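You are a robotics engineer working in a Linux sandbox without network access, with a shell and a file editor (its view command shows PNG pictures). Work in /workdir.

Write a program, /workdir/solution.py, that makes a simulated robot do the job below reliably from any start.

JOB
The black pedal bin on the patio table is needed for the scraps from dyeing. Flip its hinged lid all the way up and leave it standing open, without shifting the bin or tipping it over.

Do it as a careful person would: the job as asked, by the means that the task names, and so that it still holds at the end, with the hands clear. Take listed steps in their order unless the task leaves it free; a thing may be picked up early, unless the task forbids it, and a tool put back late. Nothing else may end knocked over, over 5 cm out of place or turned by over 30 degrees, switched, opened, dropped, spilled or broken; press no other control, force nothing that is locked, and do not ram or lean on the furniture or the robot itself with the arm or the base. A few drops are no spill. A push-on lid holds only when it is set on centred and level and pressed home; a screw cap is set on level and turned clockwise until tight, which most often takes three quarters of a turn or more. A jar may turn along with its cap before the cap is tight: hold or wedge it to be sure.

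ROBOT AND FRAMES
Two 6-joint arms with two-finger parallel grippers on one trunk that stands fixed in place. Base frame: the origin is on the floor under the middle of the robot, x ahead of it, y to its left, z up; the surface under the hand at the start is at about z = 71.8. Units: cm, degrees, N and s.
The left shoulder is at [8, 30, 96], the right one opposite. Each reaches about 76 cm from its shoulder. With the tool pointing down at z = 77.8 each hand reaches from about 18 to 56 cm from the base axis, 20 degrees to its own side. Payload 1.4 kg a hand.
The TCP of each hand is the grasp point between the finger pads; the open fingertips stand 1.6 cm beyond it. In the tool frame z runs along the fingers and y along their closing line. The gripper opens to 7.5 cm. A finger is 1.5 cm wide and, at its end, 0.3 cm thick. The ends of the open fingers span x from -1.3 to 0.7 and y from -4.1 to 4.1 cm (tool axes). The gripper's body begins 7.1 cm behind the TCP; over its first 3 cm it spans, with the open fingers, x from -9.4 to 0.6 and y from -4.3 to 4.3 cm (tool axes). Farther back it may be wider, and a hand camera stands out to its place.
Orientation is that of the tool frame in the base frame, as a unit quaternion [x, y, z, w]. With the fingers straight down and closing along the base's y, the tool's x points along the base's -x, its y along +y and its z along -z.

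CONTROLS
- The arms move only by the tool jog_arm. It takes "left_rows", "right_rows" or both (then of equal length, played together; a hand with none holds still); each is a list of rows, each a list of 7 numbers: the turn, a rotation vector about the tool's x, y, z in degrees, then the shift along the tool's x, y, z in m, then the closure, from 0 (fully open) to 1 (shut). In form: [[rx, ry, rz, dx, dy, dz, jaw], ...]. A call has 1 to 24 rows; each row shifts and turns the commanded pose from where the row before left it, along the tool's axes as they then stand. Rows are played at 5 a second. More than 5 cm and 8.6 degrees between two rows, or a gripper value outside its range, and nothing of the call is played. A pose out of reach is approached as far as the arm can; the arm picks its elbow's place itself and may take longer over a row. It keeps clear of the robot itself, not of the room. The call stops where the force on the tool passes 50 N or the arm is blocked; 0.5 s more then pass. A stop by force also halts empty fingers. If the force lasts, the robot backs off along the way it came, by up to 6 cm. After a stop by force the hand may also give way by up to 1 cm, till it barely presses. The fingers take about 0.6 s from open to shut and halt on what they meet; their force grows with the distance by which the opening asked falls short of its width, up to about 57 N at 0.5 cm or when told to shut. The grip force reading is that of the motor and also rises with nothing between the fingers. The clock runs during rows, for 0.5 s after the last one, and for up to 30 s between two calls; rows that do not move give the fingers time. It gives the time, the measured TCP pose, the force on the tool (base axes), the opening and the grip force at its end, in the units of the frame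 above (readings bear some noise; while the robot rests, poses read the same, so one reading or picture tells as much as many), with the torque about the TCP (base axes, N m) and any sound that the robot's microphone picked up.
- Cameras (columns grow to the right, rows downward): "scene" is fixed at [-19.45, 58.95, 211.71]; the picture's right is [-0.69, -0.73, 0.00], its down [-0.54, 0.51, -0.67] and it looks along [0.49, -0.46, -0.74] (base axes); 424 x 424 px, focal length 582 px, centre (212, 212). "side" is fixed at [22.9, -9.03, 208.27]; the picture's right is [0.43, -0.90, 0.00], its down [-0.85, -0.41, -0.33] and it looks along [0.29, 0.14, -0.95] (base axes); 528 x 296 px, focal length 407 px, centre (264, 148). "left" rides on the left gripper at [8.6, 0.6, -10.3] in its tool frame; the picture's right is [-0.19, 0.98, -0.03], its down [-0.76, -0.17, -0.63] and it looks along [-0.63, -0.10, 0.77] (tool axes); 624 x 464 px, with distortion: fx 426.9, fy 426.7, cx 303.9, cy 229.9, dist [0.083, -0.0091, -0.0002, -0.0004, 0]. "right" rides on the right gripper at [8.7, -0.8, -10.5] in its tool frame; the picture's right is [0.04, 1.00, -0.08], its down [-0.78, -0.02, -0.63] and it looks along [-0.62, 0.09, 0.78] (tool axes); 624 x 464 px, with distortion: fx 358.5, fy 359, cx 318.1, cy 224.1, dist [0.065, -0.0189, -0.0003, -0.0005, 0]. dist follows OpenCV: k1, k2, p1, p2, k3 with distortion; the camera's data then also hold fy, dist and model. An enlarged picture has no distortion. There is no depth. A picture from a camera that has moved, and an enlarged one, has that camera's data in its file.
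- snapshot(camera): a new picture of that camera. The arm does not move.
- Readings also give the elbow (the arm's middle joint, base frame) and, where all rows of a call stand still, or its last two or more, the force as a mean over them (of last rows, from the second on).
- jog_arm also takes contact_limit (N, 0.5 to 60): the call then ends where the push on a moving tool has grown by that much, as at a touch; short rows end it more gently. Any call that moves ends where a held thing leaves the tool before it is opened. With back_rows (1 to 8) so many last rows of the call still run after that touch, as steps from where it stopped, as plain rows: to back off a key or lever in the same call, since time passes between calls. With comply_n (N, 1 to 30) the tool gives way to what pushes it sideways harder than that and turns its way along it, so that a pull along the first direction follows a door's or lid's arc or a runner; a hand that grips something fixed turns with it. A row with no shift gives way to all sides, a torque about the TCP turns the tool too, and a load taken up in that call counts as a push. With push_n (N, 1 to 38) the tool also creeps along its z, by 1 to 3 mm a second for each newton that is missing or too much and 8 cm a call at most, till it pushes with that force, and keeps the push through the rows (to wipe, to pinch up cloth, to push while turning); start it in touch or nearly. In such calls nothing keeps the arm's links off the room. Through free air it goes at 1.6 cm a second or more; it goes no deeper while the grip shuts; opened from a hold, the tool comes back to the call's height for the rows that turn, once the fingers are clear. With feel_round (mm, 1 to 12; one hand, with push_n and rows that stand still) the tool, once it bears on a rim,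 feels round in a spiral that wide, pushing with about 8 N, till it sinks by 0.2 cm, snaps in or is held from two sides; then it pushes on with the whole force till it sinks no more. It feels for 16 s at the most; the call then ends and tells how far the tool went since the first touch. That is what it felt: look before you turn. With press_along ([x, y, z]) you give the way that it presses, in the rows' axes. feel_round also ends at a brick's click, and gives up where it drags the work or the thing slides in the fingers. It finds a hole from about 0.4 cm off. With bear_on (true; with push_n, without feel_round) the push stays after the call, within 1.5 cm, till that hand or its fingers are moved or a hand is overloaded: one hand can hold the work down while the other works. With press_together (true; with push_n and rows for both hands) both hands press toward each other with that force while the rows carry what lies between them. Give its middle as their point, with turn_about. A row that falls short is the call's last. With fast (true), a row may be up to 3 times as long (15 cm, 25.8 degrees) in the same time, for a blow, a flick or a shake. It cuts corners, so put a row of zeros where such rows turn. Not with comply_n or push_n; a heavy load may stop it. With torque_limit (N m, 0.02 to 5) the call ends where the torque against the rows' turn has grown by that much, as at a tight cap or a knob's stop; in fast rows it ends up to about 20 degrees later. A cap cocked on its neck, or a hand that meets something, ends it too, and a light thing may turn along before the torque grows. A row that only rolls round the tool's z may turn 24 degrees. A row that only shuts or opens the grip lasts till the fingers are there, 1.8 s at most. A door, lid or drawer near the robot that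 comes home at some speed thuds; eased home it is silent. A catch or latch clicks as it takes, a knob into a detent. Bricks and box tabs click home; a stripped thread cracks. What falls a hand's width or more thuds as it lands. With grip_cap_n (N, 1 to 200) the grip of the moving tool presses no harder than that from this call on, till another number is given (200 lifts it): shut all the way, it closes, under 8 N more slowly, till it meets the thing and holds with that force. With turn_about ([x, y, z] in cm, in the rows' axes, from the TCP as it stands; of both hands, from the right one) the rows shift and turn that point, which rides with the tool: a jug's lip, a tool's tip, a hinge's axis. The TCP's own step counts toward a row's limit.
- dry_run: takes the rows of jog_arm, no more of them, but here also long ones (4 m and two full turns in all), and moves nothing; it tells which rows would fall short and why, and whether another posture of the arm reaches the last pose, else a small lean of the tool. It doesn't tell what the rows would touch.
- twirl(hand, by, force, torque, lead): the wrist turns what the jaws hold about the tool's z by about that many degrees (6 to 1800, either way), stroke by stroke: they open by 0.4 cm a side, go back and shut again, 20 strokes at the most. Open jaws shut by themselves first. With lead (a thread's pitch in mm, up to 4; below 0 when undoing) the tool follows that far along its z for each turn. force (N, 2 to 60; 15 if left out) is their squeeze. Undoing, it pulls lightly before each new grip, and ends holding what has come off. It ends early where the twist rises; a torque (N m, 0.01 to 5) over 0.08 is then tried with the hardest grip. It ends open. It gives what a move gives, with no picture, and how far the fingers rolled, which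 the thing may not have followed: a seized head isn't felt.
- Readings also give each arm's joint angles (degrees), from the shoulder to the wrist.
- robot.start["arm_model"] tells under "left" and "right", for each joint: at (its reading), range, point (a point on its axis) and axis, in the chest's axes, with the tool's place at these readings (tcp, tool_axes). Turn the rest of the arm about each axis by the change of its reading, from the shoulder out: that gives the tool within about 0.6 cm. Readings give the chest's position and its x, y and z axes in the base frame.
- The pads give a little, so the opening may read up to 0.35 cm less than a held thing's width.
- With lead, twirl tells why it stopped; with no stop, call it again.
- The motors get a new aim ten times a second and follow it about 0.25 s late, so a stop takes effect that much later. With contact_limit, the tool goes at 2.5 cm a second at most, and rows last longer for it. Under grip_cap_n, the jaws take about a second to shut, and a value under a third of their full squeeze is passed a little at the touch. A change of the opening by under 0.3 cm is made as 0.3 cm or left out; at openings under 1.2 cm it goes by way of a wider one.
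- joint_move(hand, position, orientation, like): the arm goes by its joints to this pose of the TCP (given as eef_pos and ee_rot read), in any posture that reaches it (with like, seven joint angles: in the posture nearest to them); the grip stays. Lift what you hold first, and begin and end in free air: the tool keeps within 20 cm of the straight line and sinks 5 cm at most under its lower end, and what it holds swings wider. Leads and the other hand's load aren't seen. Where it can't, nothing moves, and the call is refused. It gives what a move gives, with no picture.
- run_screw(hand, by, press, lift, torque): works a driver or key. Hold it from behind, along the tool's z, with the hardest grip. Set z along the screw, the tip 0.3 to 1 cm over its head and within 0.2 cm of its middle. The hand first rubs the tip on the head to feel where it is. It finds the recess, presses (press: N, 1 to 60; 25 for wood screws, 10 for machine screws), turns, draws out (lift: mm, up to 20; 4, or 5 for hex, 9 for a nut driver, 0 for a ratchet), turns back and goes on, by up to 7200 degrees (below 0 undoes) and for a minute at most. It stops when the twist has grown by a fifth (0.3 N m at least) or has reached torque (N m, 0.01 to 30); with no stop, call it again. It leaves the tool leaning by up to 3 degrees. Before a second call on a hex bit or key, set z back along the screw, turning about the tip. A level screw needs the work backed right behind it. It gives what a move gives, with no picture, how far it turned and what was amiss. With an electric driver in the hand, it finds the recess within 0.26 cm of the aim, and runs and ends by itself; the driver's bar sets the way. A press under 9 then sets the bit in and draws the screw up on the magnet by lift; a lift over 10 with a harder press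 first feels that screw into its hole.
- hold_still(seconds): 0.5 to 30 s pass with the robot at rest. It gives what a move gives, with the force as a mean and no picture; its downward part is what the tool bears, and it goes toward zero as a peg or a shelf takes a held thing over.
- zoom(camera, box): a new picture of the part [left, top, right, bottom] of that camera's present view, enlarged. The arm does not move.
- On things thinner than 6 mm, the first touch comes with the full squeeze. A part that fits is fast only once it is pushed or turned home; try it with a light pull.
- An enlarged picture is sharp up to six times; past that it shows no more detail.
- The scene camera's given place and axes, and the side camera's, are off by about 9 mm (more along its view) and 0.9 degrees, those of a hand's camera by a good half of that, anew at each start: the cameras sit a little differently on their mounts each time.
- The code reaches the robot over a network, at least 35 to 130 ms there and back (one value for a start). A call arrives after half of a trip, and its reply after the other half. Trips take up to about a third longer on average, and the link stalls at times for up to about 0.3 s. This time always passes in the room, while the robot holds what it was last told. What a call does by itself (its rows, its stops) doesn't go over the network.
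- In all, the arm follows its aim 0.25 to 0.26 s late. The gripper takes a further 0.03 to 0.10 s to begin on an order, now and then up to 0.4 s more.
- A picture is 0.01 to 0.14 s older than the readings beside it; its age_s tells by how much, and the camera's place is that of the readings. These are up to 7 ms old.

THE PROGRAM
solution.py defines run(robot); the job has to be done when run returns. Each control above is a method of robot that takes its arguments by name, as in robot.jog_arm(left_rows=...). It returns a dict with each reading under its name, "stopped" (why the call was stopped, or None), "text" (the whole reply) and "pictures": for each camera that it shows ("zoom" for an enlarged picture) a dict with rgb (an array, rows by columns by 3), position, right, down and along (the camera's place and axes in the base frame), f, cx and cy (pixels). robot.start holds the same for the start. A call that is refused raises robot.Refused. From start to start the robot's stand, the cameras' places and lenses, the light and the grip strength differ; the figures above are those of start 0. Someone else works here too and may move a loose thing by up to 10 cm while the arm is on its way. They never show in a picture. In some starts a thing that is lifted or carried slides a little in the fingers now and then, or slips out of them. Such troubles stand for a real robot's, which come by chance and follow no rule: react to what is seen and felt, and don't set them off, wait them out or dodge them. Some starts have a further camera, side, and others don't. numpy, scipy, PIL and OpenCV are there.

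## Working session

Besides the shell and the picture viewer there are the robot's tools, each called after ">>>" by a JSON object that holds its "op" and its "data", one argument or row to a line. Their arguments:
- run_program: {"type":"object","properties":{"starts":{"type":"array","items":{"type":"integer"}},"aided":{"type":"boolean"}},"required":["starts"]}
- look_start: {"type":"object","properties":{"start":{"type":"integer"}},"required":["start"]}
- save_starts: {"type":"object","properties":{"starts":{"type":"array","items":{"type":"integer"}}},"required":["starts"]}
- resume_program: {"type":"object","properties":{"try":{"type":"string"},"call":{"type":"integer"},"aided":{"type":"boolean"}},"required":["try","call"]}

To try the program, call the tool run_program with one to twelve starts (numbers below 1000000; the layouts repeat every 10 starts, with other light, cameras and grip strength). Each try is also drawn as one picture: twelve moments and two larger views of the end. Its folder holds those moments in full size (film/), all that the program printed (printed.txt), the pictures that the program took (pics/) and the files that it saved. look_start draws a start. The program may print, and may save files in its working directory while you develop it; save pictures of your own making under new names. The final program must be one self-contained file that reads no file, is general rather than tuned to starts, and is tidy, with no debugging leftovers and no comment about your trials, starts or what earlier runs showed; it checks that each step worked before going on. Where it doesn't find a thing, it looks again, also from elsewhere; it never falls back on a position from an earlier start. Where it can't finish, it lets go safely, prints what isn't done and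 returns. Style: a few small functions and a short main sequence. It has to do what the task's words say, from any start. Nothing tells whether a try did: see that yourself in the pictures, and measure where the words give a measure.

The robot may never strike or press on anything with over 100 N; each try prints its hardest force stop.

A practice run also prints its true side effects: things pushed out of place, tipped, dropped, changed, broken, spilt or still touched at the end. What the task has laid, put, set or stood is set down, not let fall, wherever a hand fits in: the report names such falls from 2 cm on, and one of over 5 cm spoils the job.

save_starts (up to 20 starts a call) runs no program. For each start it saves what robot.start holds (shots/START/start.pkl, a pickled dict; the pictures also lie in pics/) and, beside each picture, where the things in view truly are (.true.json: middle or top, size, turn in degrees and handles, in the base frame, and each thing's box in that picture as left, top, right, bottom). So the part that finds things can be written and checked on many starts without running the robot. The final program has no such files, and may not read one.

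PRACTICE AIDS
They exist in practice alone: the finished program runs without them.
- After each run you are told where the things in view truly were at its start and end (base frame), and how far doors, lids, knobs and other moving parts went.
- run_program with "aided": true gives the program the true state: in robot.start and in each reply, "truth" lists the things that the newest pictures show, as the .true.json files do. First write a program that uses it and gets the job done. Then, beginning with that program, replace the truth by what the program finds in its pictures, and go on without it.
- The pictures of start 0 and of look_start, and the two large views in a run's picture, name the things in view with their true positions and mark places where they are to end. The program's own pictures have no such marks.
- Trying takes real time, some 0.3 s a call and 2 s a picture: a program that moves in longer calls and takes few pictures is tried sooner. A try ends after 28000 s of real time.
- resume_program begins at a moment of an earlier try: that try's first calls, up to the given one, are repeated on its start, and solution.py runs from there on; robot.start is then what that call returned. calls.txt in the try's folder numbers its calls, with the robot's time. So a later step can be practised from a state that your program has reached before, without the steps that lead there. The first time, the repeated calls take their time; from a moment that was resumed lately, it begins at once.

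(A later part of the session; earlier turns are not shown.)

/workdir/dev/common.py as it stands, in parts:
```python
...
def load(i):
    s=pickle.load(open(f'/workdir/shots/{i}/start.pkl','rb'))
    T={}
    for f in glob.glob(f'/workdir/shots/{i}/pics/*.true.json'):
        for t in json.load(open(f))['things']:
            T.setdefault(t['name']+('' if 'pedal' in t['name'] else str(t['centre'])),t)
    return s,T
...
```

```bash
cd /workdir && diff dev/master.py solution.py && cat solution.py
```

```text
"""Flip the pedal bin's lid up to its stop and leave it standing.

The right hand finds the bin by fitting its outline to the hand camera's picture, lifts the lid
by its tab and walks it up. The left hand's camera watches the lid's angle and the bin's body.

A bin state is [x, y, z, yaw, lid angle, hand error (rotation vector)], in cm and degrees. Its
origin is the middle of the rim at hinge height; the hinge lies toward +y, the tab toward -y.
"""
from functools import partial
from itertools import product

import cv2
import numpy as np
from scipy.optimize import least_squares
from scipy.spatial.transform import Rotation

YAW, ANGLE = 3, 4
BODY, COLLAR, LID, TAB = range(4)
HINGE = np.array([0, 12.5, 0])
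FINGERTIP = 1.6     # beyond the TCP
WIDE = 7.5          # full finger gap
TAB_REACH = 25.8    # from the hinge to a fingertip under the tab
PUSH_REACH = 19.5   # from the hinge to the fingertips on the upright lid
UPRIGHT = 90.0      # at its stop the lid leans back a few degrees past this
GOOD_MATCH = 0.6    # share of the outline that has to lie on picture edges
RIGHT_SHOULDER = np.array([8, -30])
WATCH_POST = np.array([28, 32, 113])
LOOKOUTS = (([42, -30, 120], 38), ([40, -35, 123], 26), ([44, -25, 123], 48))  # place, heading


class Unfinished(Exception):
    """A step could not be done."""


# ---------------------------------------------------------------- geometry

def turn(*degrees):
    return Rotation.from_rotvec(np.radians(degrees)).as_matrix()


def hand(heading, pitch, roll):
    """Tool axes for fingers pointing that way. Roll 0: camera beneath; -90: on the right."""
    return turn(0, 0, heading) @ turn(0, 90 - pitch, 0) @ turn(0, 0, roll)


def rings(*profile):
    angles = np.linspace(0, 2 * np.pi, 72, endpoint=False)
    return np.array([(r * np.cos(a), r * np.sin(a), z) for r, z in profile for a in angles])


SHAPE = (rings((12.13, -30), (12.13, -1.6)),
         rings((12.27, -1.6), (12.27, -0.4)),
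         rings((12.45, -0.4), (12.45, 0.7), (12, 1.2), (11, 2.15), (9, 2.85), (5, 3.75), (1, 4)),
         np.array([(side * x, y, 0.4) for side in (-1, 1)
                   for x, y in ((3.9, -11.9), (3.5, -14), (3, -14.5))]))


def place(state, points, on_lid=False):
    """Base-frame places of points of the bin, or of its lid."""
    if on_lid:
        points = (points - HINGE) @ turn(state[ANGLE], 0, 0) + HINGE
    return np.asarray(points) @ turn(0, 0, -state[YAW]) + state[:3]


def bin_parts(state):
    return [place(state, points, part >= LID) for part, points in enumerate(SHAPE)]


def changed(state, index, value):
    state = state.copy()
    state[index] = value
    return state


# ---------------------------------------------------------------- arm and camera

class Arm:
    """One arm, moved through poses given as (TCP position, tool axes, finger gap)."""

    def __init__(self, robot, side):
        self.robot, self.side, self.reading = robot, side, robot.start
        self.command = self.pose()
        self.mount_error = np.zeros(3)

    def pose(self):
        position, quaternion, gap = (self.reading[f"{self.side}_{name}"]
                                     for name in ("eef_pos", "ee_rot", "finger_gap"))
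        return np.array(position), Rotation.from_quat(quaternion).as_matrix(), gap

    def rows_to(self, goal, step):
        (p0, r0, g0), (p1, r1, g1) = self.command, goal
        spin = np.degrees(Rotation.from_matrix(r0.T @ r1).as_rotvec())
        count = int(max(np.linalg.norm(p1 - p0) / step, np.linalg.norm(spin) / 6)) + 1
        self.command = np.array(p1, float), r1, g1
        return [[*spin / count, *(p1 - p0) @ r0 @ turn(*spin * k / count) / count / 100,
                 np.clip(1 - (g0 + (g1 - g0) * (k + 1) / count) / WIDE, 0, 1)]
                for k in range(count)]

    def move(self, *goals, step=3.0):
        rows = np.array([row for goal in goals for row in self.rows_to(goal, step)]).tolist()
        goal, _, gap = self.command
        for first in range(0, len(rows), 24):
            self.reading = self.robot.jog_arm(**{f"{self.side}_rows": rows[first:first + 24]})
            if self.reading["stopped"] or "short by" in self.reading["text"]:
                self.command = *self.pose()[:2], gap    # later rows start from where it got to
                break
        if self.reading["stopped"] or np.linalg.norm(goal - self.pose()[0]) > 4:
            reason = self.reading["stopped"] or "its goal was not reached"
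            raise Unfinished(f"the {self.side} hand stopped: {reason}")

    def look(self):
        picture = self.robot.snapshot(camera=self.side)["pictures"][self.side]
        return View(picture, self.pose(), self.mount_error)


class View:
    """An undistorted hand-camera picture, with a mask of what the gripper leaves free."""

    def __init__(self, picture, pose, mount_error):
        self.tcp, self.axes, self.gap = pose
        lens = np.array([[picture["f"], 0, picture["cx"] - 0.5],
                         [0, picture.get("fy", picture["f"]), picture["cy"] - 0.5], [0, 0, 1]])
        distortion = np.array(picture.get("dist", np.zeros(5)), float)
        self.eye = picture["position"] + self.axes @ mount_error
        self.matrix = lens @ np.array([picture["right"], picture["down"], picture["along"]])
        self.rgb = cv2.undistort(picture["rgb"].astype(np.float32), lens, distortion)
        self.tone = cv2.GaussianBlur(np.log(self.rgb + 15), (0, 0), 0.8)
        free = cv2.undistort(np.ones(self.rgb.shape[:2], np.float32), lens, distortion)
        for side in (-1, 1):
            finger = [(x, side * (self.gap / 2 + y), z)
                      for depth, thick, z in ((-0.8, 0.3, 1.6), (-7, 2.5, -5), (-7, 2.5, -7))
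                      for x in (depth, 0.7) for y in (0, thick)]
            cv2.fillConvexPoly(free, hull(self.project_tool(finger)), 0)
        free[int(self.project_tool([(0.7, 0, -6.7)])[0, 1]):] = 0
        self.free = cv2.erode(free, np.ones((11, 11)), borderValue=0)

    def project(self, points, hand_error=(0, 0, 0)):
        rays = ((points - self.tcp) @ turn(*hand_error) + self.tcp - self.eye) @ self.matrix.T
        return rays[:, :2] / np.maximum(rays[:, 2:], 3.0)

    def project_tool(self, points):
        return self.project(np.array(points) @ self.axes.T + self.tcp)


def hull(pixels):
    return cv2.convexHull(pixels.round().astype(np.int32))


def sample(image, pixels):
    return cv2.remap(image, pixels.astype(np.float32), None, cv2.INTER_LINEAR)


def mount_error(view):
    """The camera's offset on its bracket, from the open fingertips against a bright ground."""
    tips = np.array([(0.7, side * (view.gap / 2 + 0.15), FINGERTIP) for side in (-1, 1)])
    seen = []
    for tip, root in zip(view.project_tool(tips), view.project_tool(tips * [1, 1, 0])):
        along = (tip - root) / np.linalg.norm(tip - root)
        grid = tip + np.moveaxis(np.mgrid[-40:40:0.5, -35:65:0.5], 0, -1)
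        grey = sample(view.rgb.mean(2), grid)
        dark = (grey < np.percentile(grey, [2, 80]).mean()).astype(np.uint8)
        count, labels, stats, _ = cv2.connectedComponentsWithStats(dark)
        if count < 2:
            return None
        finger = grid[labels == 1 + stats[1:, cv2.CC_STAT_AREA].argmax()]
        end = (finger @ along).max()
        middle = finger[finger @ along > end - 4].mean(0)
        seen.append(middle + along * (end - middle @ along))
    fitted = least_squares(lambda m: (view.project_tool(tips - m) - seen).ravel(), np.zeros(3))
    return fitted.x if np.abs(fitted.fun).max() < 4 and np.linalg.norm(fitted.x) < 2.5 else None


# ---------------------------------------------------------------- seeing the bin

class Outline:
    """Evenly spaced points on the bin's visible outline, with their outward normals."""

    def __init__(self, view, state):
        self.view = view
        corners = np.vstack(bin_parts(state))
        pixels = view.project(corners, state[5:])
        owner = np.repeat(range(len(SHAPE)), [len(points) for points in SHAPE])
        hulls = [hull(pixels[owner == part]) for part in range(len(SHAPE))]
        pieces = []
        for part in range(len(SHAPE)):
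            own = np.flatnonzero(owner == part)
            loop = own[cv2.convexHull(pixels[own].astype(np.float32), returnPoints=False)[:, 0]]
            sides = pixels[np.roll(loop, -1)] - pixels[loop]
            lengths = np.linalg.norm(sides, axis=1)
            marks = np.r_[0, np.cumsum(lengths)]
            stations = np.arange(0, marks[-1] - 0.01, 2 if part == TAB else 4)
            k = np.searchsorted(marks, stations, "right") - 1
            share = ((stations - marks[k]) / lengths[k])[:, None]
            first, second = loop[k], np.roll(loop, -1)[k]
            at = pixels[first] + share * sides[k]
            normal = sides[k, ::-1] * [1, -1] / lengths[k, None]
            free = view.free.copy()
            for other in range(len(SHAPE)):
                if other != part and part != TAB:
                    cv2.fillConvexPoly(free, hulls[other], 0)
            keep = sample(free, (at + 1.5 * normal)[None])[0] > 0.5
            if part == BODY:    # only the upright sides
                keep &= np.abs(corners[first, 2] - corners[second, 2]) > 5
            if part == TAB:     # not the side that joins the lid
                keep &= np.linalg.norm(corners[first] - corners[second], axis=1) < 7
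            pieces.append([a[keep] for a in (first, second, share, at, normal, owner[first])])
        self.first, self.second, self.share, self.at, self.normal, self.part = (
            np.concatenate(column) for column in zip(*pieces))

    def offsets(self, state):
        """How many pixels each point moves outward in another state."""
        corners = np.vstack(bin_parts(state))
        points = corners[self.first] * (1 - self.share) + corners[self.second] * self.share
        return ((self.view.project(points, state[5:]) - self.at) * self.normal).sum(1)

    def slopes(self, view, steps):
        """The change of colour across the outline at these distances from it."""
        across = self.at[:, None] + steps[:, None] * self.normal[:, None]
        tangent = self.normal[:, None, ::-1] * [1, -1]
        tones = [sample(view.tone, across + k * tangent) for k in range(-4, 5, 2)]
        return np.gradient(np.mean(tones, 0), axis=1)

    def edges(self, reach):
        """For each point, the distance to the best edge with a smooth inside, and its strength."""
        if not len(self.at):
            return np.zeros(0), np.zeros(0)
        steps = np.arange(-reach - 8, reach + 3.0)
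        edge = np.linalg.norm(self.slopes(self.view, steps), axis=2)
        edge /= edge + 0.08
        score = edge - 0.8 * np.mean([np.roll(edge, k, 1) for k in range(3, 8)], 0)
        rows = np.arange(len(edge))
        best = (score - 0.12 * (steps / reach) ** 2)[:, 8:-2].argmax(1) + 8
        best += edge[rows, best + 1] > edge[rows, best]
        before, peak, after = (edge[rows, best + k] for k in (-1, 0, 1))
        fine = 0.5 * (before - after) / np.minimum(before - 2 * peak + after, -1e-4)
        return steps[best] + np.clip(fine, -0.5, 0.5), np.clip(score[rows, best], 0, 1)


def match(view, state, parts=(BODY, COLLAR, LID, TAB)):
    """The share of these parts' outline that lies on edges in the picture."""
    outline = Outline(view, state)
    distance, strength = outline.edges(5)
    hits = ((np.abs(distance) < 2) & (strength > 0.12))[np.isin(outline.part, parts)]
    return hits.sum() / max(len(hits), 30)


def fit(view, guess, spread, reaches=(24, 16, 12, 8, 6, 4, 3)):
    """Pull the outline onto the picture's edges; spread says how sure each guessed number is."""
    change = np.zeros(len(guess))
    for reach in reaches:
        outline = Outline(view, guess + change * spread)
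        distance, strength = outline.edges(reach)

        def misfit(trial):
            miss = (outline.offsets(guess + trial * spread) - distance) * 4 / reach
            return np.r_[np.sign(miss) * np.sqrt(strength * np.log1p(miss ** 2)), trial]

        change = least_squares(misfit, change, max_nfev=10).x
    return guess + change * spread


def best_fit(view, guesses, spread):
    states = [fit(view, guess, spread) for guess in guesses]
    return max(states, key=lambda state: match(view, state, (BODY, COLLAR, LID)), default=None)


def tab_support(view, state):
    outline = Outline(view, state)
    distance, strength = outline.edges(3)
    support = (strength * np.exp(-(distance / 2) ** 2))[outline.part == TAB]
    return support.sum() / max(len(support), 30)


def candidates(view, count=6):
    """Places on the table at which the bin would cover a dark, smooth patch of the picture."""
    slope = np.hypot(*(np.linalg.norm(g, axis=2) for g in np.gradient(view.tone, axis=(0, 1))))
    rough = cv2.blur(slope / (slope + 0.04), (5, 5))
    light = np.clip(view.tone.mean(2) - np.median(view.tone[view.free > 0.5]), -0.5, 0.5)
    unlike, free = (rough + 0.2 * light)[::4, ::4], view.free[::4, ::4] > 0.5
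    scored = []
    for centre in np.mgrid[36:76:2, -16:28:2, 102:114:2.5].reshape(3, -1).T:
        inside = np.zeros(free.shape, np.uint8)
        shape = np.vstack([SHAPE[BODY], SHAPE[LID]])[::4] + centre
        cv2.fillConvexPoly(inside, hull(view.project(shape) / 4), 1)
        around = unlike[(cv2.dilate(inside, np.ones((7, 7))) > inside) & free]
        within = unlike[(inside > 0) & free]
        if min(len(around), len(within)) > 150:
            scored.append(((around.mean() - within.mean()) * np.sqrt(len(around)), centre))
    chosen = []
    for _, centre in sorted(scored, key=lambda item: -item[0]):
        if len(chosen) < count and all(np.linalg.norm(centre - c) > 4 for c in chosen):
            chosen.append(centre)
    return [np.r_[centre, np.zeros(5)] for centre in chosen]


def see_shut_bin(view, guesses, yaws):
    """The state of the shut bin that fits the picture, or None."""
    state = best_fit(view, guesses, [3, 3, 3, 0, 0, 3, 3, 0])
    if state is None:
        return None
    state = max((changed(state, YAW, yaw) for yaw in yaws), key=lambda s: tab_support(view, s))
    state = fit(view, state, [1, 1, 1, 2, 0, 2, 2, 0], (6, 4, 3))
    found = all(match(view, state, [part]) > GOOD_MATCH for part in (BODY, LID, TAB))
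    return state if found else None


class Watch:
    """Compares what a resting hand's camera sees with its first picture of the shut bin."""

    def __init__(self, arm, state):
        self.arm = arm
        self.first = self.latest = arm.look()
        guesses = [np.r_[state[:5], error] for error in product((-3.5, 0, 3.5), repeat=3)]
        self.state = best_fit(self.first, guesses, [0.4, 0.4, 0.2, 0, 0, 1.5, 1.5, 1.5])
        self.outline = Outline(self.first, self.state)
        self.sees_bin = match(self.first, self.state, (BODY, LID)) > GOOD_MATCH

    def look(self):
        self.latest = self.arm.look()
        return self

    def slide(self, points):
        """How many pixels these outline points have slid outward, and how alike they look."""
        steps, slides = np.arange(-6.0, 4), np.sinh(np.linspace(-3.6, 3.6, 145))
        slopes = self.outline.slopes
        before = slopes(self.first, steps)[points].ravel()
        now = np.array([slopes(self.latest, steps + slide)[points].ravel() for slide in slides])
        likeness = now @ before / (np.linalg.norm(now, axis=1) * np.linalg.norm(before) + 1e-9)
        return slides[likeness.argmax()], likeness.max()

    def lid_is_shut(self):
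        return self.slide(self.outline.part == LID)[1] > 0.7

    def bin_shift(self):
        """How far the body has moved, from its two upright edges."""
        outline, state = self.outline, self.state
        per_cm = np.column_stack([outline.offsets(changed(state, k, state[k] + 1)) for k in (0, 1)])
        edges = [(outline.part == BODY) & (side * outline.normal[:, 0] > 0) for side in (-1, 1)]
        edges = [edge for edge in edges if edge.sum() > 5]
        slides, likeness = np.reshape([self.slide(edge) for edge in edges], (-1, 2)).T
        if not edges or likeness.max() < 0.5:
            return np.inf
        return np.linalg.norm(np.linalg.pinv([per_cm[edge].mean(0) for edge in edges]) @ slides)

    def raised_angle(self):
        """The lid's angle if it is roughly upright, else 0."""
        guesses = [changed(self.state, [YAW, ANGLE], [self.state[YAW] + yaw, angle])
                   for yaw, angle in product((-6, -2, 2), (80, 88, 96))]
        state = best_fit(self.latest, guesses, [0.4, 0.4, 0.4, 3, 6, 0.7, 0.7, 0])
        return state[ANGLE] if match(self.latest, state, [LID]) > GOOD_MATCH else 0


# ---------------------------------------------------------------- poses of the right hand

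def lookout(position, heading):
    return position, hand(heading, -15, -92), WIDE


def before_tab(state, reach, height, gap, heading=62, pitch=0):
    """Fingertips at that distance from the hinge and height over it, the camera beside them."""
    axes = hand(heading, pitch, -90)
    return place(state, HINGE + [0, -reach, height]) - FINGERTIP * axes[:, 2], axes, gap


def under_lid(state, reach, angle):
    """Fingertips bearing the lid at that angle, by its tab and later by its underside.

    At angles below 0 they are beneath the tab of the shut lid.
    """
    def ramp(start, end, first, last):
        return np.interp(angle, [start, end], [first, last])

    axes = hand(ramp(20, 45, 62, 55), ramp(20, 55, 0, 25), ramp(28, 48, -90, -38))
    gap = ramp(22, 34, 0, WIDE)
    stretch = np.linalg.norm(place(state, HINGE)[:2] - RIGHT_SHOULDER)
    aside = np.interp(stretch, [73, 77], [-1.5, -5])    # a far lid is pushed on its nearer half
    spot = HINGE + [ramp(56, 82, 0, aside), -ramp(56, 82, reach, PUSH_REACH), ramp(-6, 0, -2.7, 0)]
    lid = changed(state, ANGLE, max(angle, 0))
    upper, beyond = place(lid, np.array([spot, spot + [0, 0, 1]]), on_lid=True)
    normal, across = beyond - upper, gap * axes[:, 1]
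    tips = upper + across / 2 - max(0.3, across @ normal + 0.75) * normal
    return tips - FINGERTIP * axes[:, 2], axes, gap


# ---------------------------------------------------------------- the job

def raise_hands(worker, watcher):
    """Lift both hands off the table and check the working hand's camera against the sky."""
    watcher.move(([34, 31, 98], hand(0, -75, 0), WIDE), (WATCH_POST, hand(-22, -33, 0), WIDE))
    worker.move(([40, -31, 98], hand(0, -60, 0), WIDE))
    for heading, pitch in ((10, -5), (10, 10), (-15, 5)):
        worker.move(([40, -32, 112], hand(heading, pitch, 0), WIDE))
        error = mount_error(worker.look())
        if error is not None:
            worker.mount_error = error
            return


def find_bin(worker):
    for position, heading in LOOKOUTS:
        worker.move(lookout(position, heading))
        view = worker.look()
        state = see_shut_bin(view, candidates(view), np.arange(-40, 41.0))
        if state is not None:
            return state
    raise Unfinished("no shut bin was found")


def reach_under_tab(worker, watcher, reach):
    """Put the fingertips beneath the tab, looking anew if the bin is moved meanwhile.

    Returns the watch on the bin and the hand's path, which gives a pose for each lid angle.
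    """
    for swing in (0, -5, 4, -9):    # each new look is taken from another angle
        state = find_bin(worker)
        x, y, _ = place(state, HINGE) - WATCH_POST
        heading = np.clip(np.degrees(np.arctan2(y, x)) - 4 + swing, -40, 0)
        watcher.move((WATCH_POST, hand(heading, -33, 0), WIDE))
        worker.move(before_tab(state, 37, 7, WIDE, heading=50 + swing, pitch=-12))
        watch = Watch(watcher, state)
        state = see_shut_bin(worker.look(), [state], [state[YAW]])
        if state is None or not watch.sees_bin:
            continue
        path = partial(under_lid, state, reach)
        for pose in (before_tab(state, 32, 3, 0), before_tab(state, 31, -3, 0), path(-6)):
            worker.move(pose, step=1)
            if watch.look().bin_shift() > 0.5:
                draw_back(worker)
                break
        else:
            return watch, path
    raise Unfinished("the bin could not be located closely enough")


def lift_lid(worker, watch, path):
    """Raise the lid almost upright. False if it does not come along or the bin moves."""
    for low, high in ((0, 24), (26, 56), (58, 84)):
        worker.move(*map(path, range(low, high + 1, 2)), step=1.2)
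        if watch.look().lid_is_shut() or watch.bin_shift() > 1:
            return False
    return True


def ease_to_stop(worker, watch, path):
    """Push the lid on by degrees till it turns no farther or the bin begins to give."""
    angle, resting = 0, watch.bin_shift()
    for aim in range(87, 110):
        worker.move(path(aim), step=0.3)
        previous, angle = angle, watch.look().raised_angle()
        stalled = UPRIGHT + 2.5 < angle < previous + 0.3
        if stalled or watch.bin_shift() - resting > (0.07 if angle > UPRIGHT else 0.4):
            return


def draw_back(worker):
    position, axes, gap = worker.command
    worker.move((position - 8 * axes[:, 2], axes, gap), step=1.5)


def let_go(worker, watch, path):
    """Take the hand away. A lid that may still rest on the fingers is lowered first."""
    angle = min(range(-6, 81, 2), key=lambda a: np.linalg.norm(path(a)[0] - worker.pose()[0]))
    worker.move(path(angle), step=0.5)
    in_place = watch.look().bin_shift() < 3
    if in_place and not watch.lid_is_shut() and watch.raised_angle() < UPRIGHT - 3:
        worker.move(*map(path, range(angle, -7, -2)), step=0.4)
    draw_back(worker)
    worker.move(lookout(*LOOKOUTS[0]))


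def open_lid(worker, watcher):
    """Open the lid, reaching deeper after each miss. Returns the watch with its final look."""
    for reach in (TAB_REACH, TAB_REACH - 0.7, TAB_REACH - 1.4):
        watch, path = reach_under_tab(worker, watcher, reach)
        try:
            if lift_lid(worker, watch, path):
                ease_to_stop(worker, watch, path)
        finally:
            let_go(worker, watch, path)
        if watch.look().raised_angle():
            return watch
    raise Unfinished("the lid did not come up and stay")


def run(robot):
    worker, watcher = Arm(robot, "right"), Arm(robot, "left")
    try:
        raise_hands(worker, watcher)
        watch = open_lid(worker, watcher)
        angle, shift = watch.raised_angle(), watch.bin_shift()
        verdict = "Done" if angle > UPRIGHT and shift < 1 else "Not fully done"
        print(f"{verdict}: the lid stands at {angle:.1f} degrees, the bin moved {shift:.2f} cm.")
    except (Unfinished, robot.Refused) as trouble:
        print(f"Not done, the lid was not left standing at its stop: {trouble}")
```

```bash
cd /workdir && ls runs | tail -30; ls runs/016_start88907 runs/016_start88907/pics; cat runs/016_start88907/printed.txt; cat runs/016_start88907/calls.txt | cut -c1-250; cat dev/tail.py
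```

```text
010_start26
010_start27
010_start29
011_start27
012_start26
012_start29
013_start26
014_start1018
014_start1129
014_start130
014_start241
014_start352
014_start463
014_start574
014_start685
014_start796
014_start807
015_start26
016_start109128
016_start14123
016_start230349
016_start25344
016_start31470
016_start451565
016_start46565
016_start52681
016_start672787
016_start67786
016_start73902
016_start88907
runs/016_start88907:
calls.txt
film
film.png
pics
printed.txt
solution.py

runs/016_start88907/pics:
000_left.json
000_left.png
000_right.json
000_right.png
000_scene.json
000_scene.png
000_side.json
000_side.png
005_right.json
005_right.png
007_right.json
007_right.png
011_left.json
011_left.png
012_right.json
012_right.png
015_left.json
015_left.png
017_left.json
017_left.png
020_left.json
020_left.png
022_left.json
022_left.png
025_left.json
025_left.png
027_left.json
027_left.png
029_left.json
029_left.png
032_left.json
032_left.png
036_left.json
036_left.png
Done: the lid stands at 90.6 degrees, the bin moved 0.59 cm.
1 3.0 s jog_arm
2 4.5 s jog_arm
3 7.1 s jog_arm
4 7.1 s snapshot
5 11.1 s jog_arm
6 11.3 s snapshot
7 13.2 s jog_arm
8 15.2 s jog_arm
9 15.2 s snapshot
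10 18.8 s snapshot
11 21.1 s jog_arm
12 21.2 s snapshot
13 23.2 s jog_arm
14 23.3 s snapshot
15 25.2 s jog_arm
16 25.2 s snapshot
17 28.9 s jog_arm
18 28.9 s snapshot
19 32.8 s jog_arm
20 32.9 s snapshot
21 36.3 s jog_arm
22 36.4 s snapshot
23 37.8 s jog_arm
24 37.8 s snapshot
25 40.5 s jog_arm
26 40.6 s snapshot
27 43.8 s jog_arm
28 47.3 s jog_arm
29 47.4 s snapshot


# ---- dev logging
import pickle
np.set_printoptions(precision=1,suppress=True,linewidth=160)
_D=[];_L=[]
def _look(self):
    r=self.robot.snapshot(camera=self.side);p=r["pictures"][self.side]
    T={t['name']:t for t in r.get('truth',[]) if 'pedal' in t['name']}
    _D.append(dict(side=self.side,pic=p,pose=self.pose(),m=self.mount_error,truth=T,t=self.reading.get('time')))
    return View(p,self.pose(),self.mount_error)
Arm.look=_look
def _wrap(n,f):
    o=getattr(Watch,n)
    def g(self):
        r=o(self);T=_D[-1]['truth'].get('pedal bin lid',{}).get('now');_L.append(f(r,T));return r
    setattr(Watch,n,g)
_wrap('raised_angle',lambda r,T:f"{r:.1f}"+(f"({T})" if T is not None else ''))
_wrap('bin_shift',lambda r,T:f"s{r:.2f}" if r>.025 else '.')
_wrap('lid_is_shut',lambda r,T:'SHUT' if r else 'up')
_mv=Arm.move
def _move(self,*a,**k):
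    _mv(self,*a,**k)
    if 'short by' in self.reading['text']: _L.append('SHORT')
    for l in self.reading['text'].splitlines():
        if 'sound' in l or 'thud' in l or 'heard' in l: _L.append(l)
Arm.move=_move
_s=see_shut_bin
def see_shut_bin(v,*a):
    x=_s(v,*a);_D[-1]['state']=x
    _L.append("see"+('NONE' if x is None else '%.2f'%min(match(v,x,[p]) for p in (0,2,3)))+('' if _D[-1]['m'].any() else 'NOCAL'));return x
_run=run
def run(robot):
    try: _run(robot)
    finally:
        pickle.dump(_D,open('data.pkl','wb'));open('log.txt','w').write(' '.join(_L)+'\n')
```

View /workdir/runs/016_start88907/film.png

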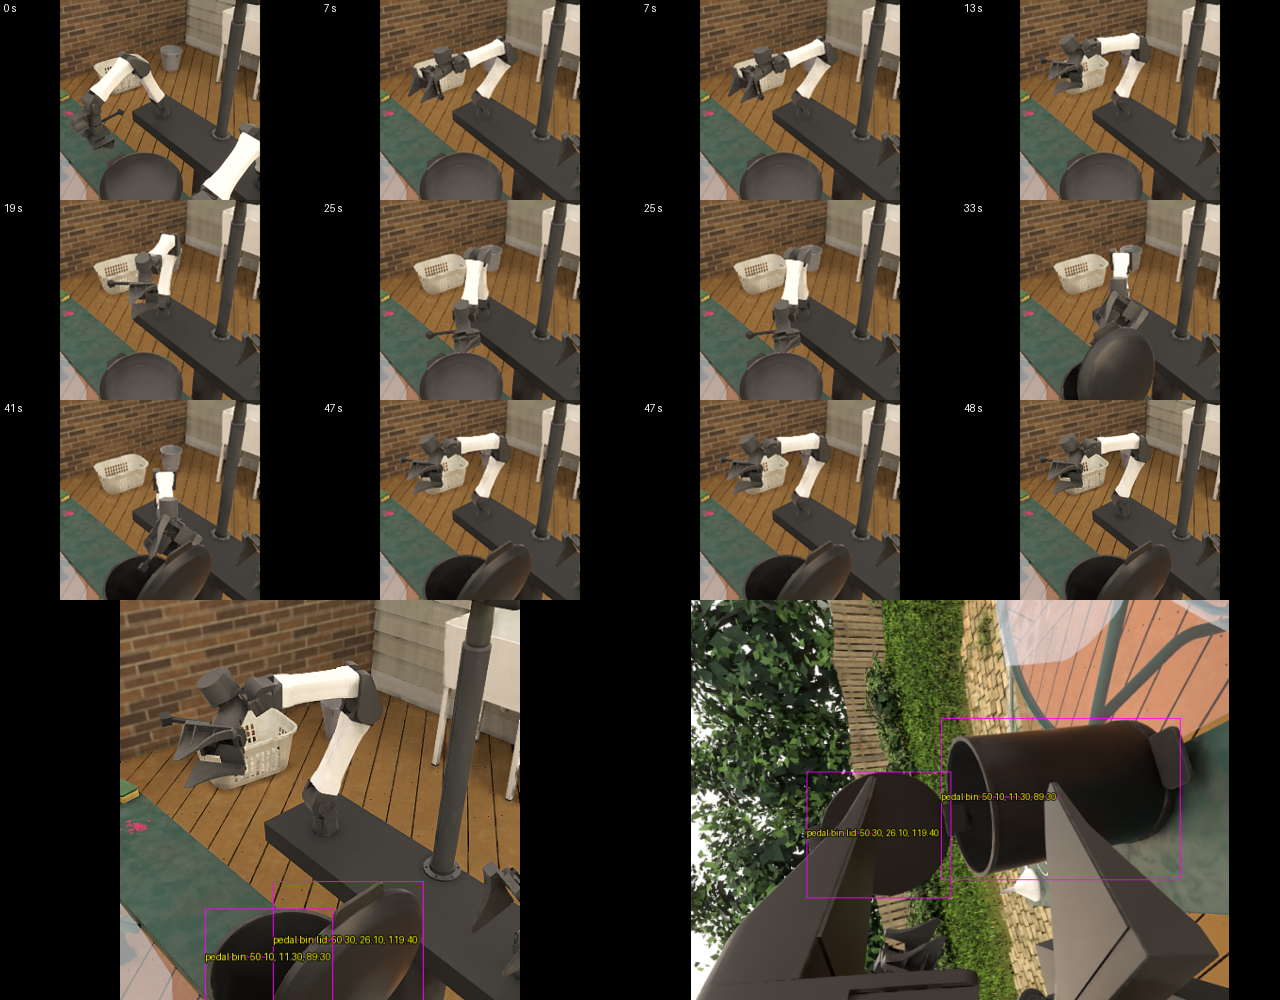

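```bash
cd /workdir && python3 -c "
from PIL import Image
d='runs/016_start88907/pics/'
n=['012_right','011_left','022_left','025_left','027_left','029_left']
im=Image.new('RGB',(624*3,464*2))
for i,k in enumerate(n): im.paste(Image.open(d+k+'.png'),((i%3)*624,(i//3)*464))
im.save('dev/m88907.png')
"; cat dev/master.py dev/tail.py > solution.py
```

```text
(no output)
```

View /workdir/dev/m88907.png

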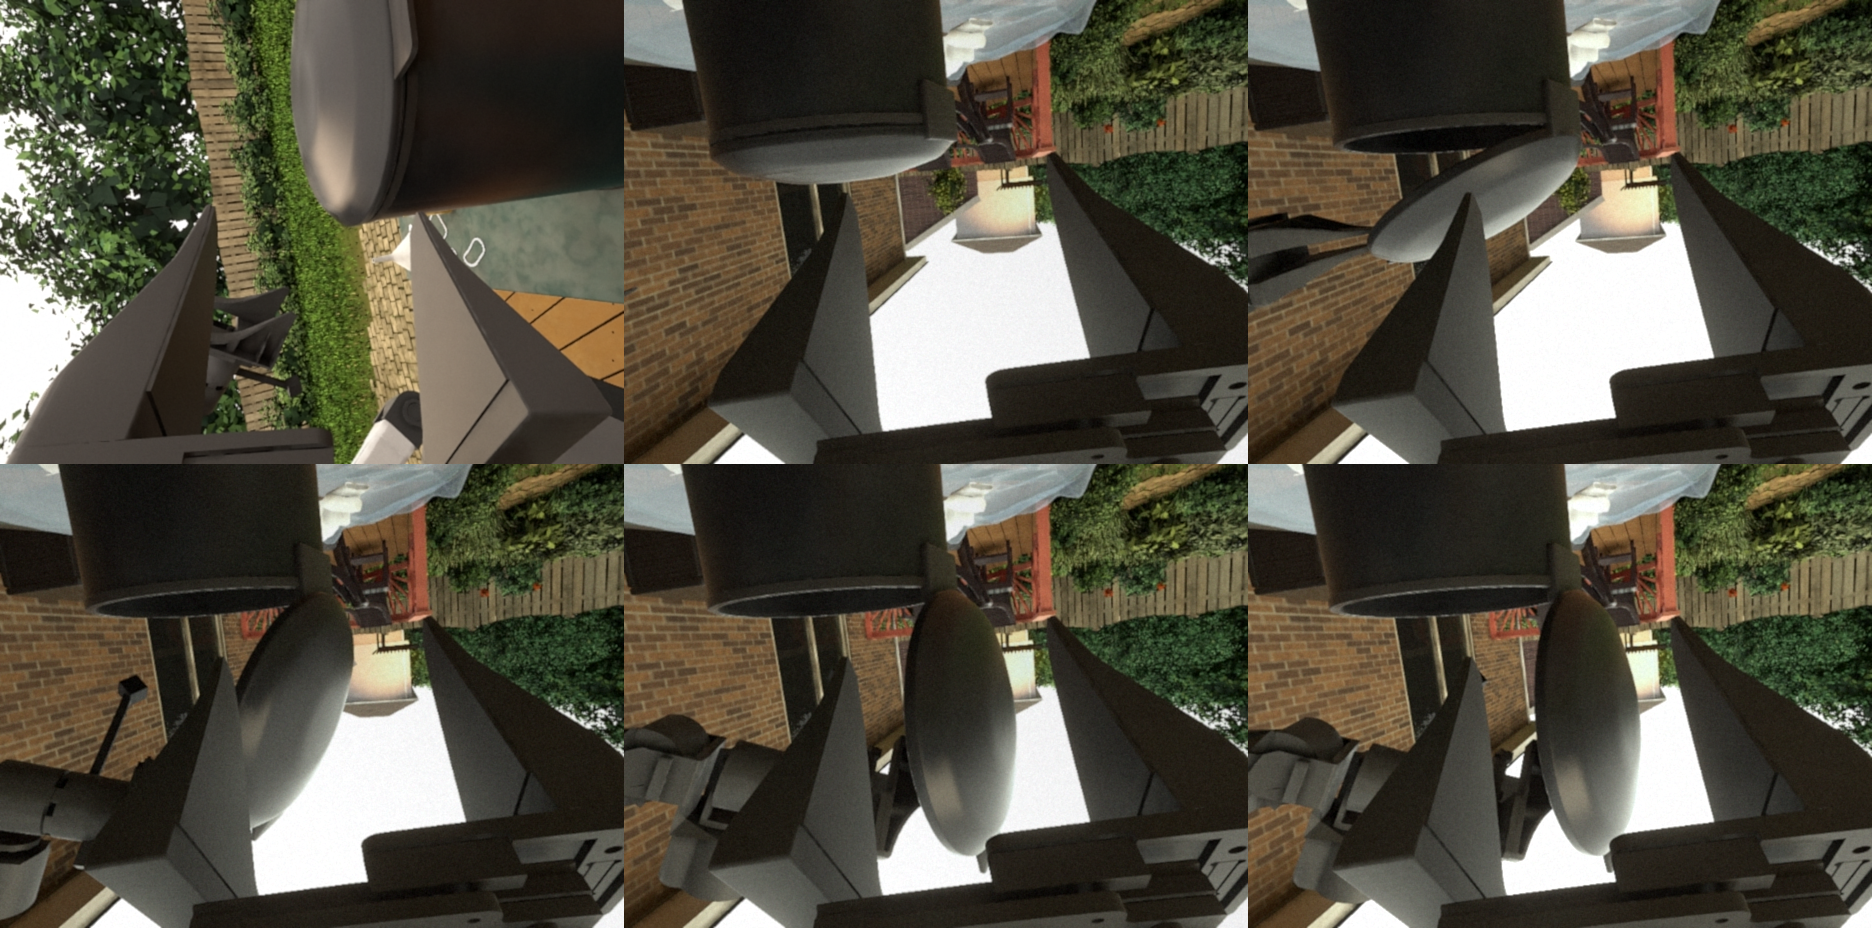

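>>> {"op": "run_program", "data": {
  "starts": [88907],
  "aided": true
}}

```text
start 88907: the program ran to its end; ended at 116 s after 66 calls; force stops 0; side effects: none; picture: runs/017_start88907/film.png
truly, at the start (base frame, cm): pedal bin lid middle [50.7, 10.9, 108.4], turned to -0.0 degrees (shut 0.0, open 94.0); yellow dye bottle middle [40.4, 47.7, 77.5], turned -78.0 degrees; large white rubber band middle [29.7, 41.4, 72.1], its own corners [[27.1, 43.5, 72.1], [29.8, 38.3, 72.1], [32.7, 39.5, 72.1], [29.5, 44.4, 72.1]], 100% lying open; pedal bin middle [50.7, 11.0, 89.3], turned 2.0 degrees; purple nozzle cap middle [50.8, 54.9, 83.7], turned -4.0 degrees; purple dye bottle middle [50.8, 54.9, 77.5], turned -4.0 degrees; pedal middle [51.2, -3.9, 75.9], turned to -0.0 degrees (shut 0.0, open 6.0); funnel middle [30.3, 64.4, 78.3], turned 12.0 degrees; white nozzle cap middle [41.0, 67.9, 83.7], turned -86.0 degrees; torn card hang tab middle [73.4, -37.8, 73.0], its own corners [[70.7, -34.1, 72.5], [69.9, -39.9, 72.5], [76.5, -43.1, 72.3], [77.6, -35.5, 72.3]], 100% lying open; empty squeeze bottle middle [41.0, 67.9, 77.5], turned -86.0 degrees; pink nozzle cap middle [83.3, -38.2, 83.7], turned -88.0 degrees
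truly, at the end (base frame, cm): pedal bin lid middle [50.4, 26.2, 119.4], turned to 94.0 degrees (shut 0.0, open 94.0); large white rubber band middle [29.7, 41.4, 72.1], its own corners [[27.1, 43.5, 72.1], [29.8, 38.3, 72.1], [32.7, 39.5, 72.1], [29.5, 44.4, 72.1]], 100% lying open; pedal middle [49.5, -3.6, 75.9], turned to -0.0 degrees (shut 0.0, open 6.0); purple nozzle cap middle [50.8, 54.9, 83.7], turned -4.0 degrees; pedal bin middle [50.0, 11.4, 89.3], turned -2.0 degrees
truly, parts that move: pedal bin lid turns from 0 (shut) to 94 (open) degrees: -0 at the start, -0 to 94 on the way, 94 at the end; pedal turns from 0 (shut) to 6 (open) degrees: -0 at the start, -0 to -0 on the way, -0 at the end
Not done, the lid was not left standing at its stop: the bin could not be located closely enough
```

```bash
cd /workdir && cp dev/master.py solution.py; cat runs/017_start88907/log.txt; ls dev; for d in runs/0*/; do if [ -f $d/data.pkl ]; then echo -n "$(basename $d) "; fi; done
```

```text
see0.89 see0.65 . . . up . up . up s0.38 s0.38 90.8(94.0) s0.72 s0.74 up 0.0(94.0) 0.0(94.0) seeNONE see0.76 seeNONE seeNONE see0.76 seeNONE seeNONE see0.76 seeNONE seeNONE see0.80 seeNONE
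F.pkl
a.txt
aided1.py
aided2.py
b.txt
cal.pkl
cal.py
common.py
e1.py
e2.py
e3.py
e4.py
e5.py
f1.py
f2.py
f3.py
f4.py
f5.py
f6.py
f7.py
fit.py
k1.py
k2.py
kin.py
lg.py
m.png
m1.png
m2.png
m88907.png
master.py
mont.py
t1.py
t2.py
t3.py
t4.py
tail.py
vis.py
005_start5 005_start7 005_start8 006_start10 006_start11 006_start12 006_start13 006_start14 006_start15 006_start16 006_start17 006_start18 006_start19 008_start20 008_start26 008_start28 009_start28 010_start20 010_start21 010_start22 010_start23 010_start24 010_start25 010_start26 010_start27 010_start29 011_start27 012_start26 012_start29 013_start26 015_start26 017_start88907 
```

View /workdir/runs/017_start88907/film.png

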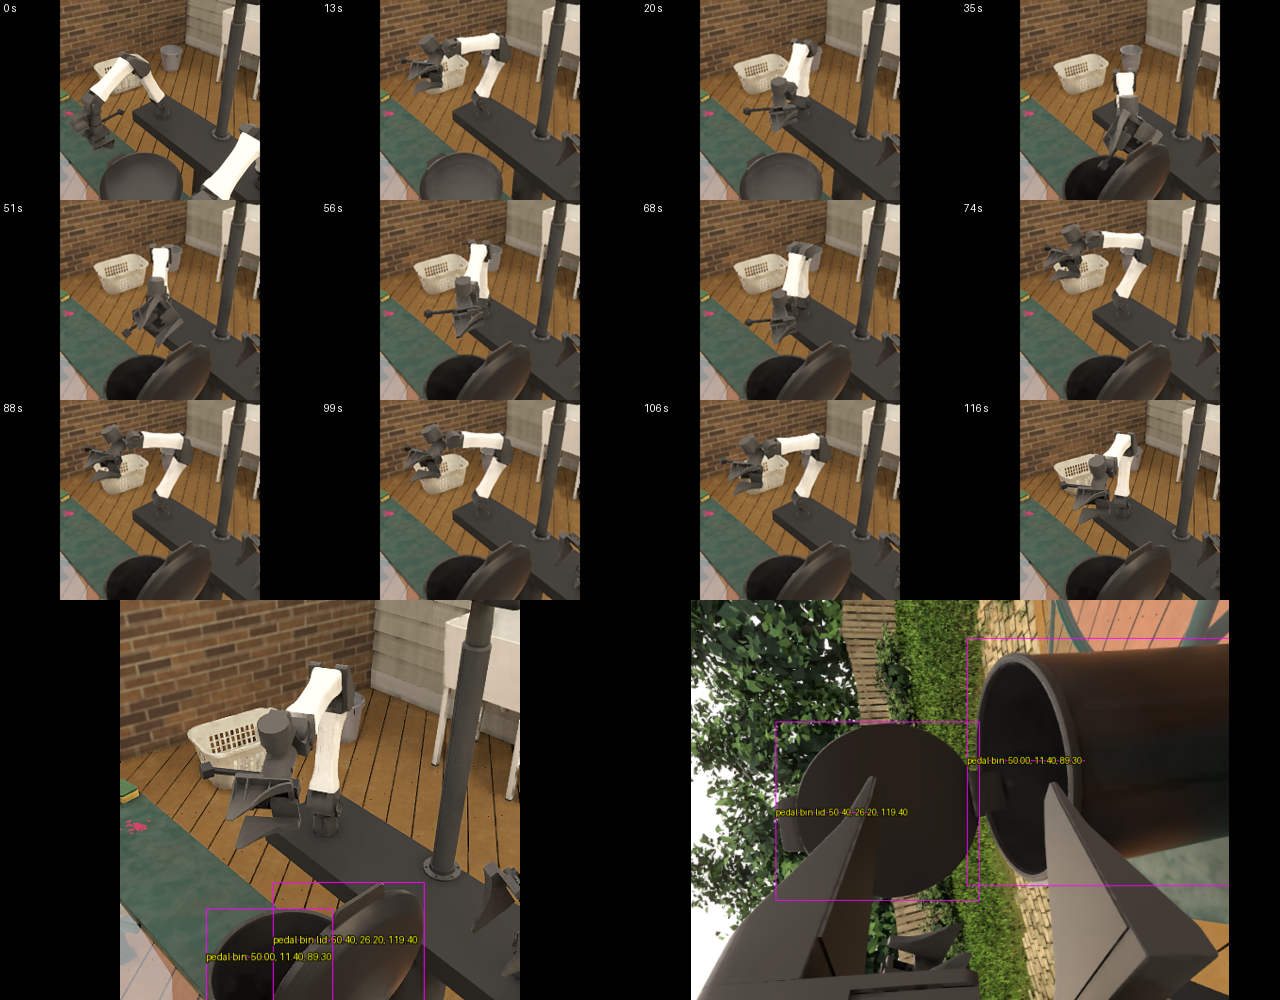

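```bash
cd /workdir && cat > dev/g1.py <<'E'
import pickle,glob,numpy as np
np.set_printoptions(precision=1,suppress=True,linewidth=200)
for f in sorted(glob.glob('runs/0*/data.pkl')):
    if f[5:8] not in ('006','010','017'): continue
    D=pickle.load(open(f,'rb'))
    L=[d['truth'].get('pedal bin lid',{}).get('now') for d in D if d['side']=='left']
    L=[a for a in L if a and a>1][:5]
    S=[d for d in D if d.get('state') is not None][:2]
    t=S[0]['truth']['pedal bin']
    print(f[5:-9],L,t.get('middle'),t.get('turn'),[s['state'][[0,1,2,3,5,6]] for s in S],S[0]['m'])
E
python3 dev/g1.py
```

```text
Traceback (most recent call last):
  File "/workdir/dev/g1.py", line 6, in <module>
    L=[d['truth'].get('pedal bin lid',{}).get('now') for d in D if d['side']=='left']
                                                                   ~^^^^^^^^
TypeError: string indices must be integers, not 'str'
```

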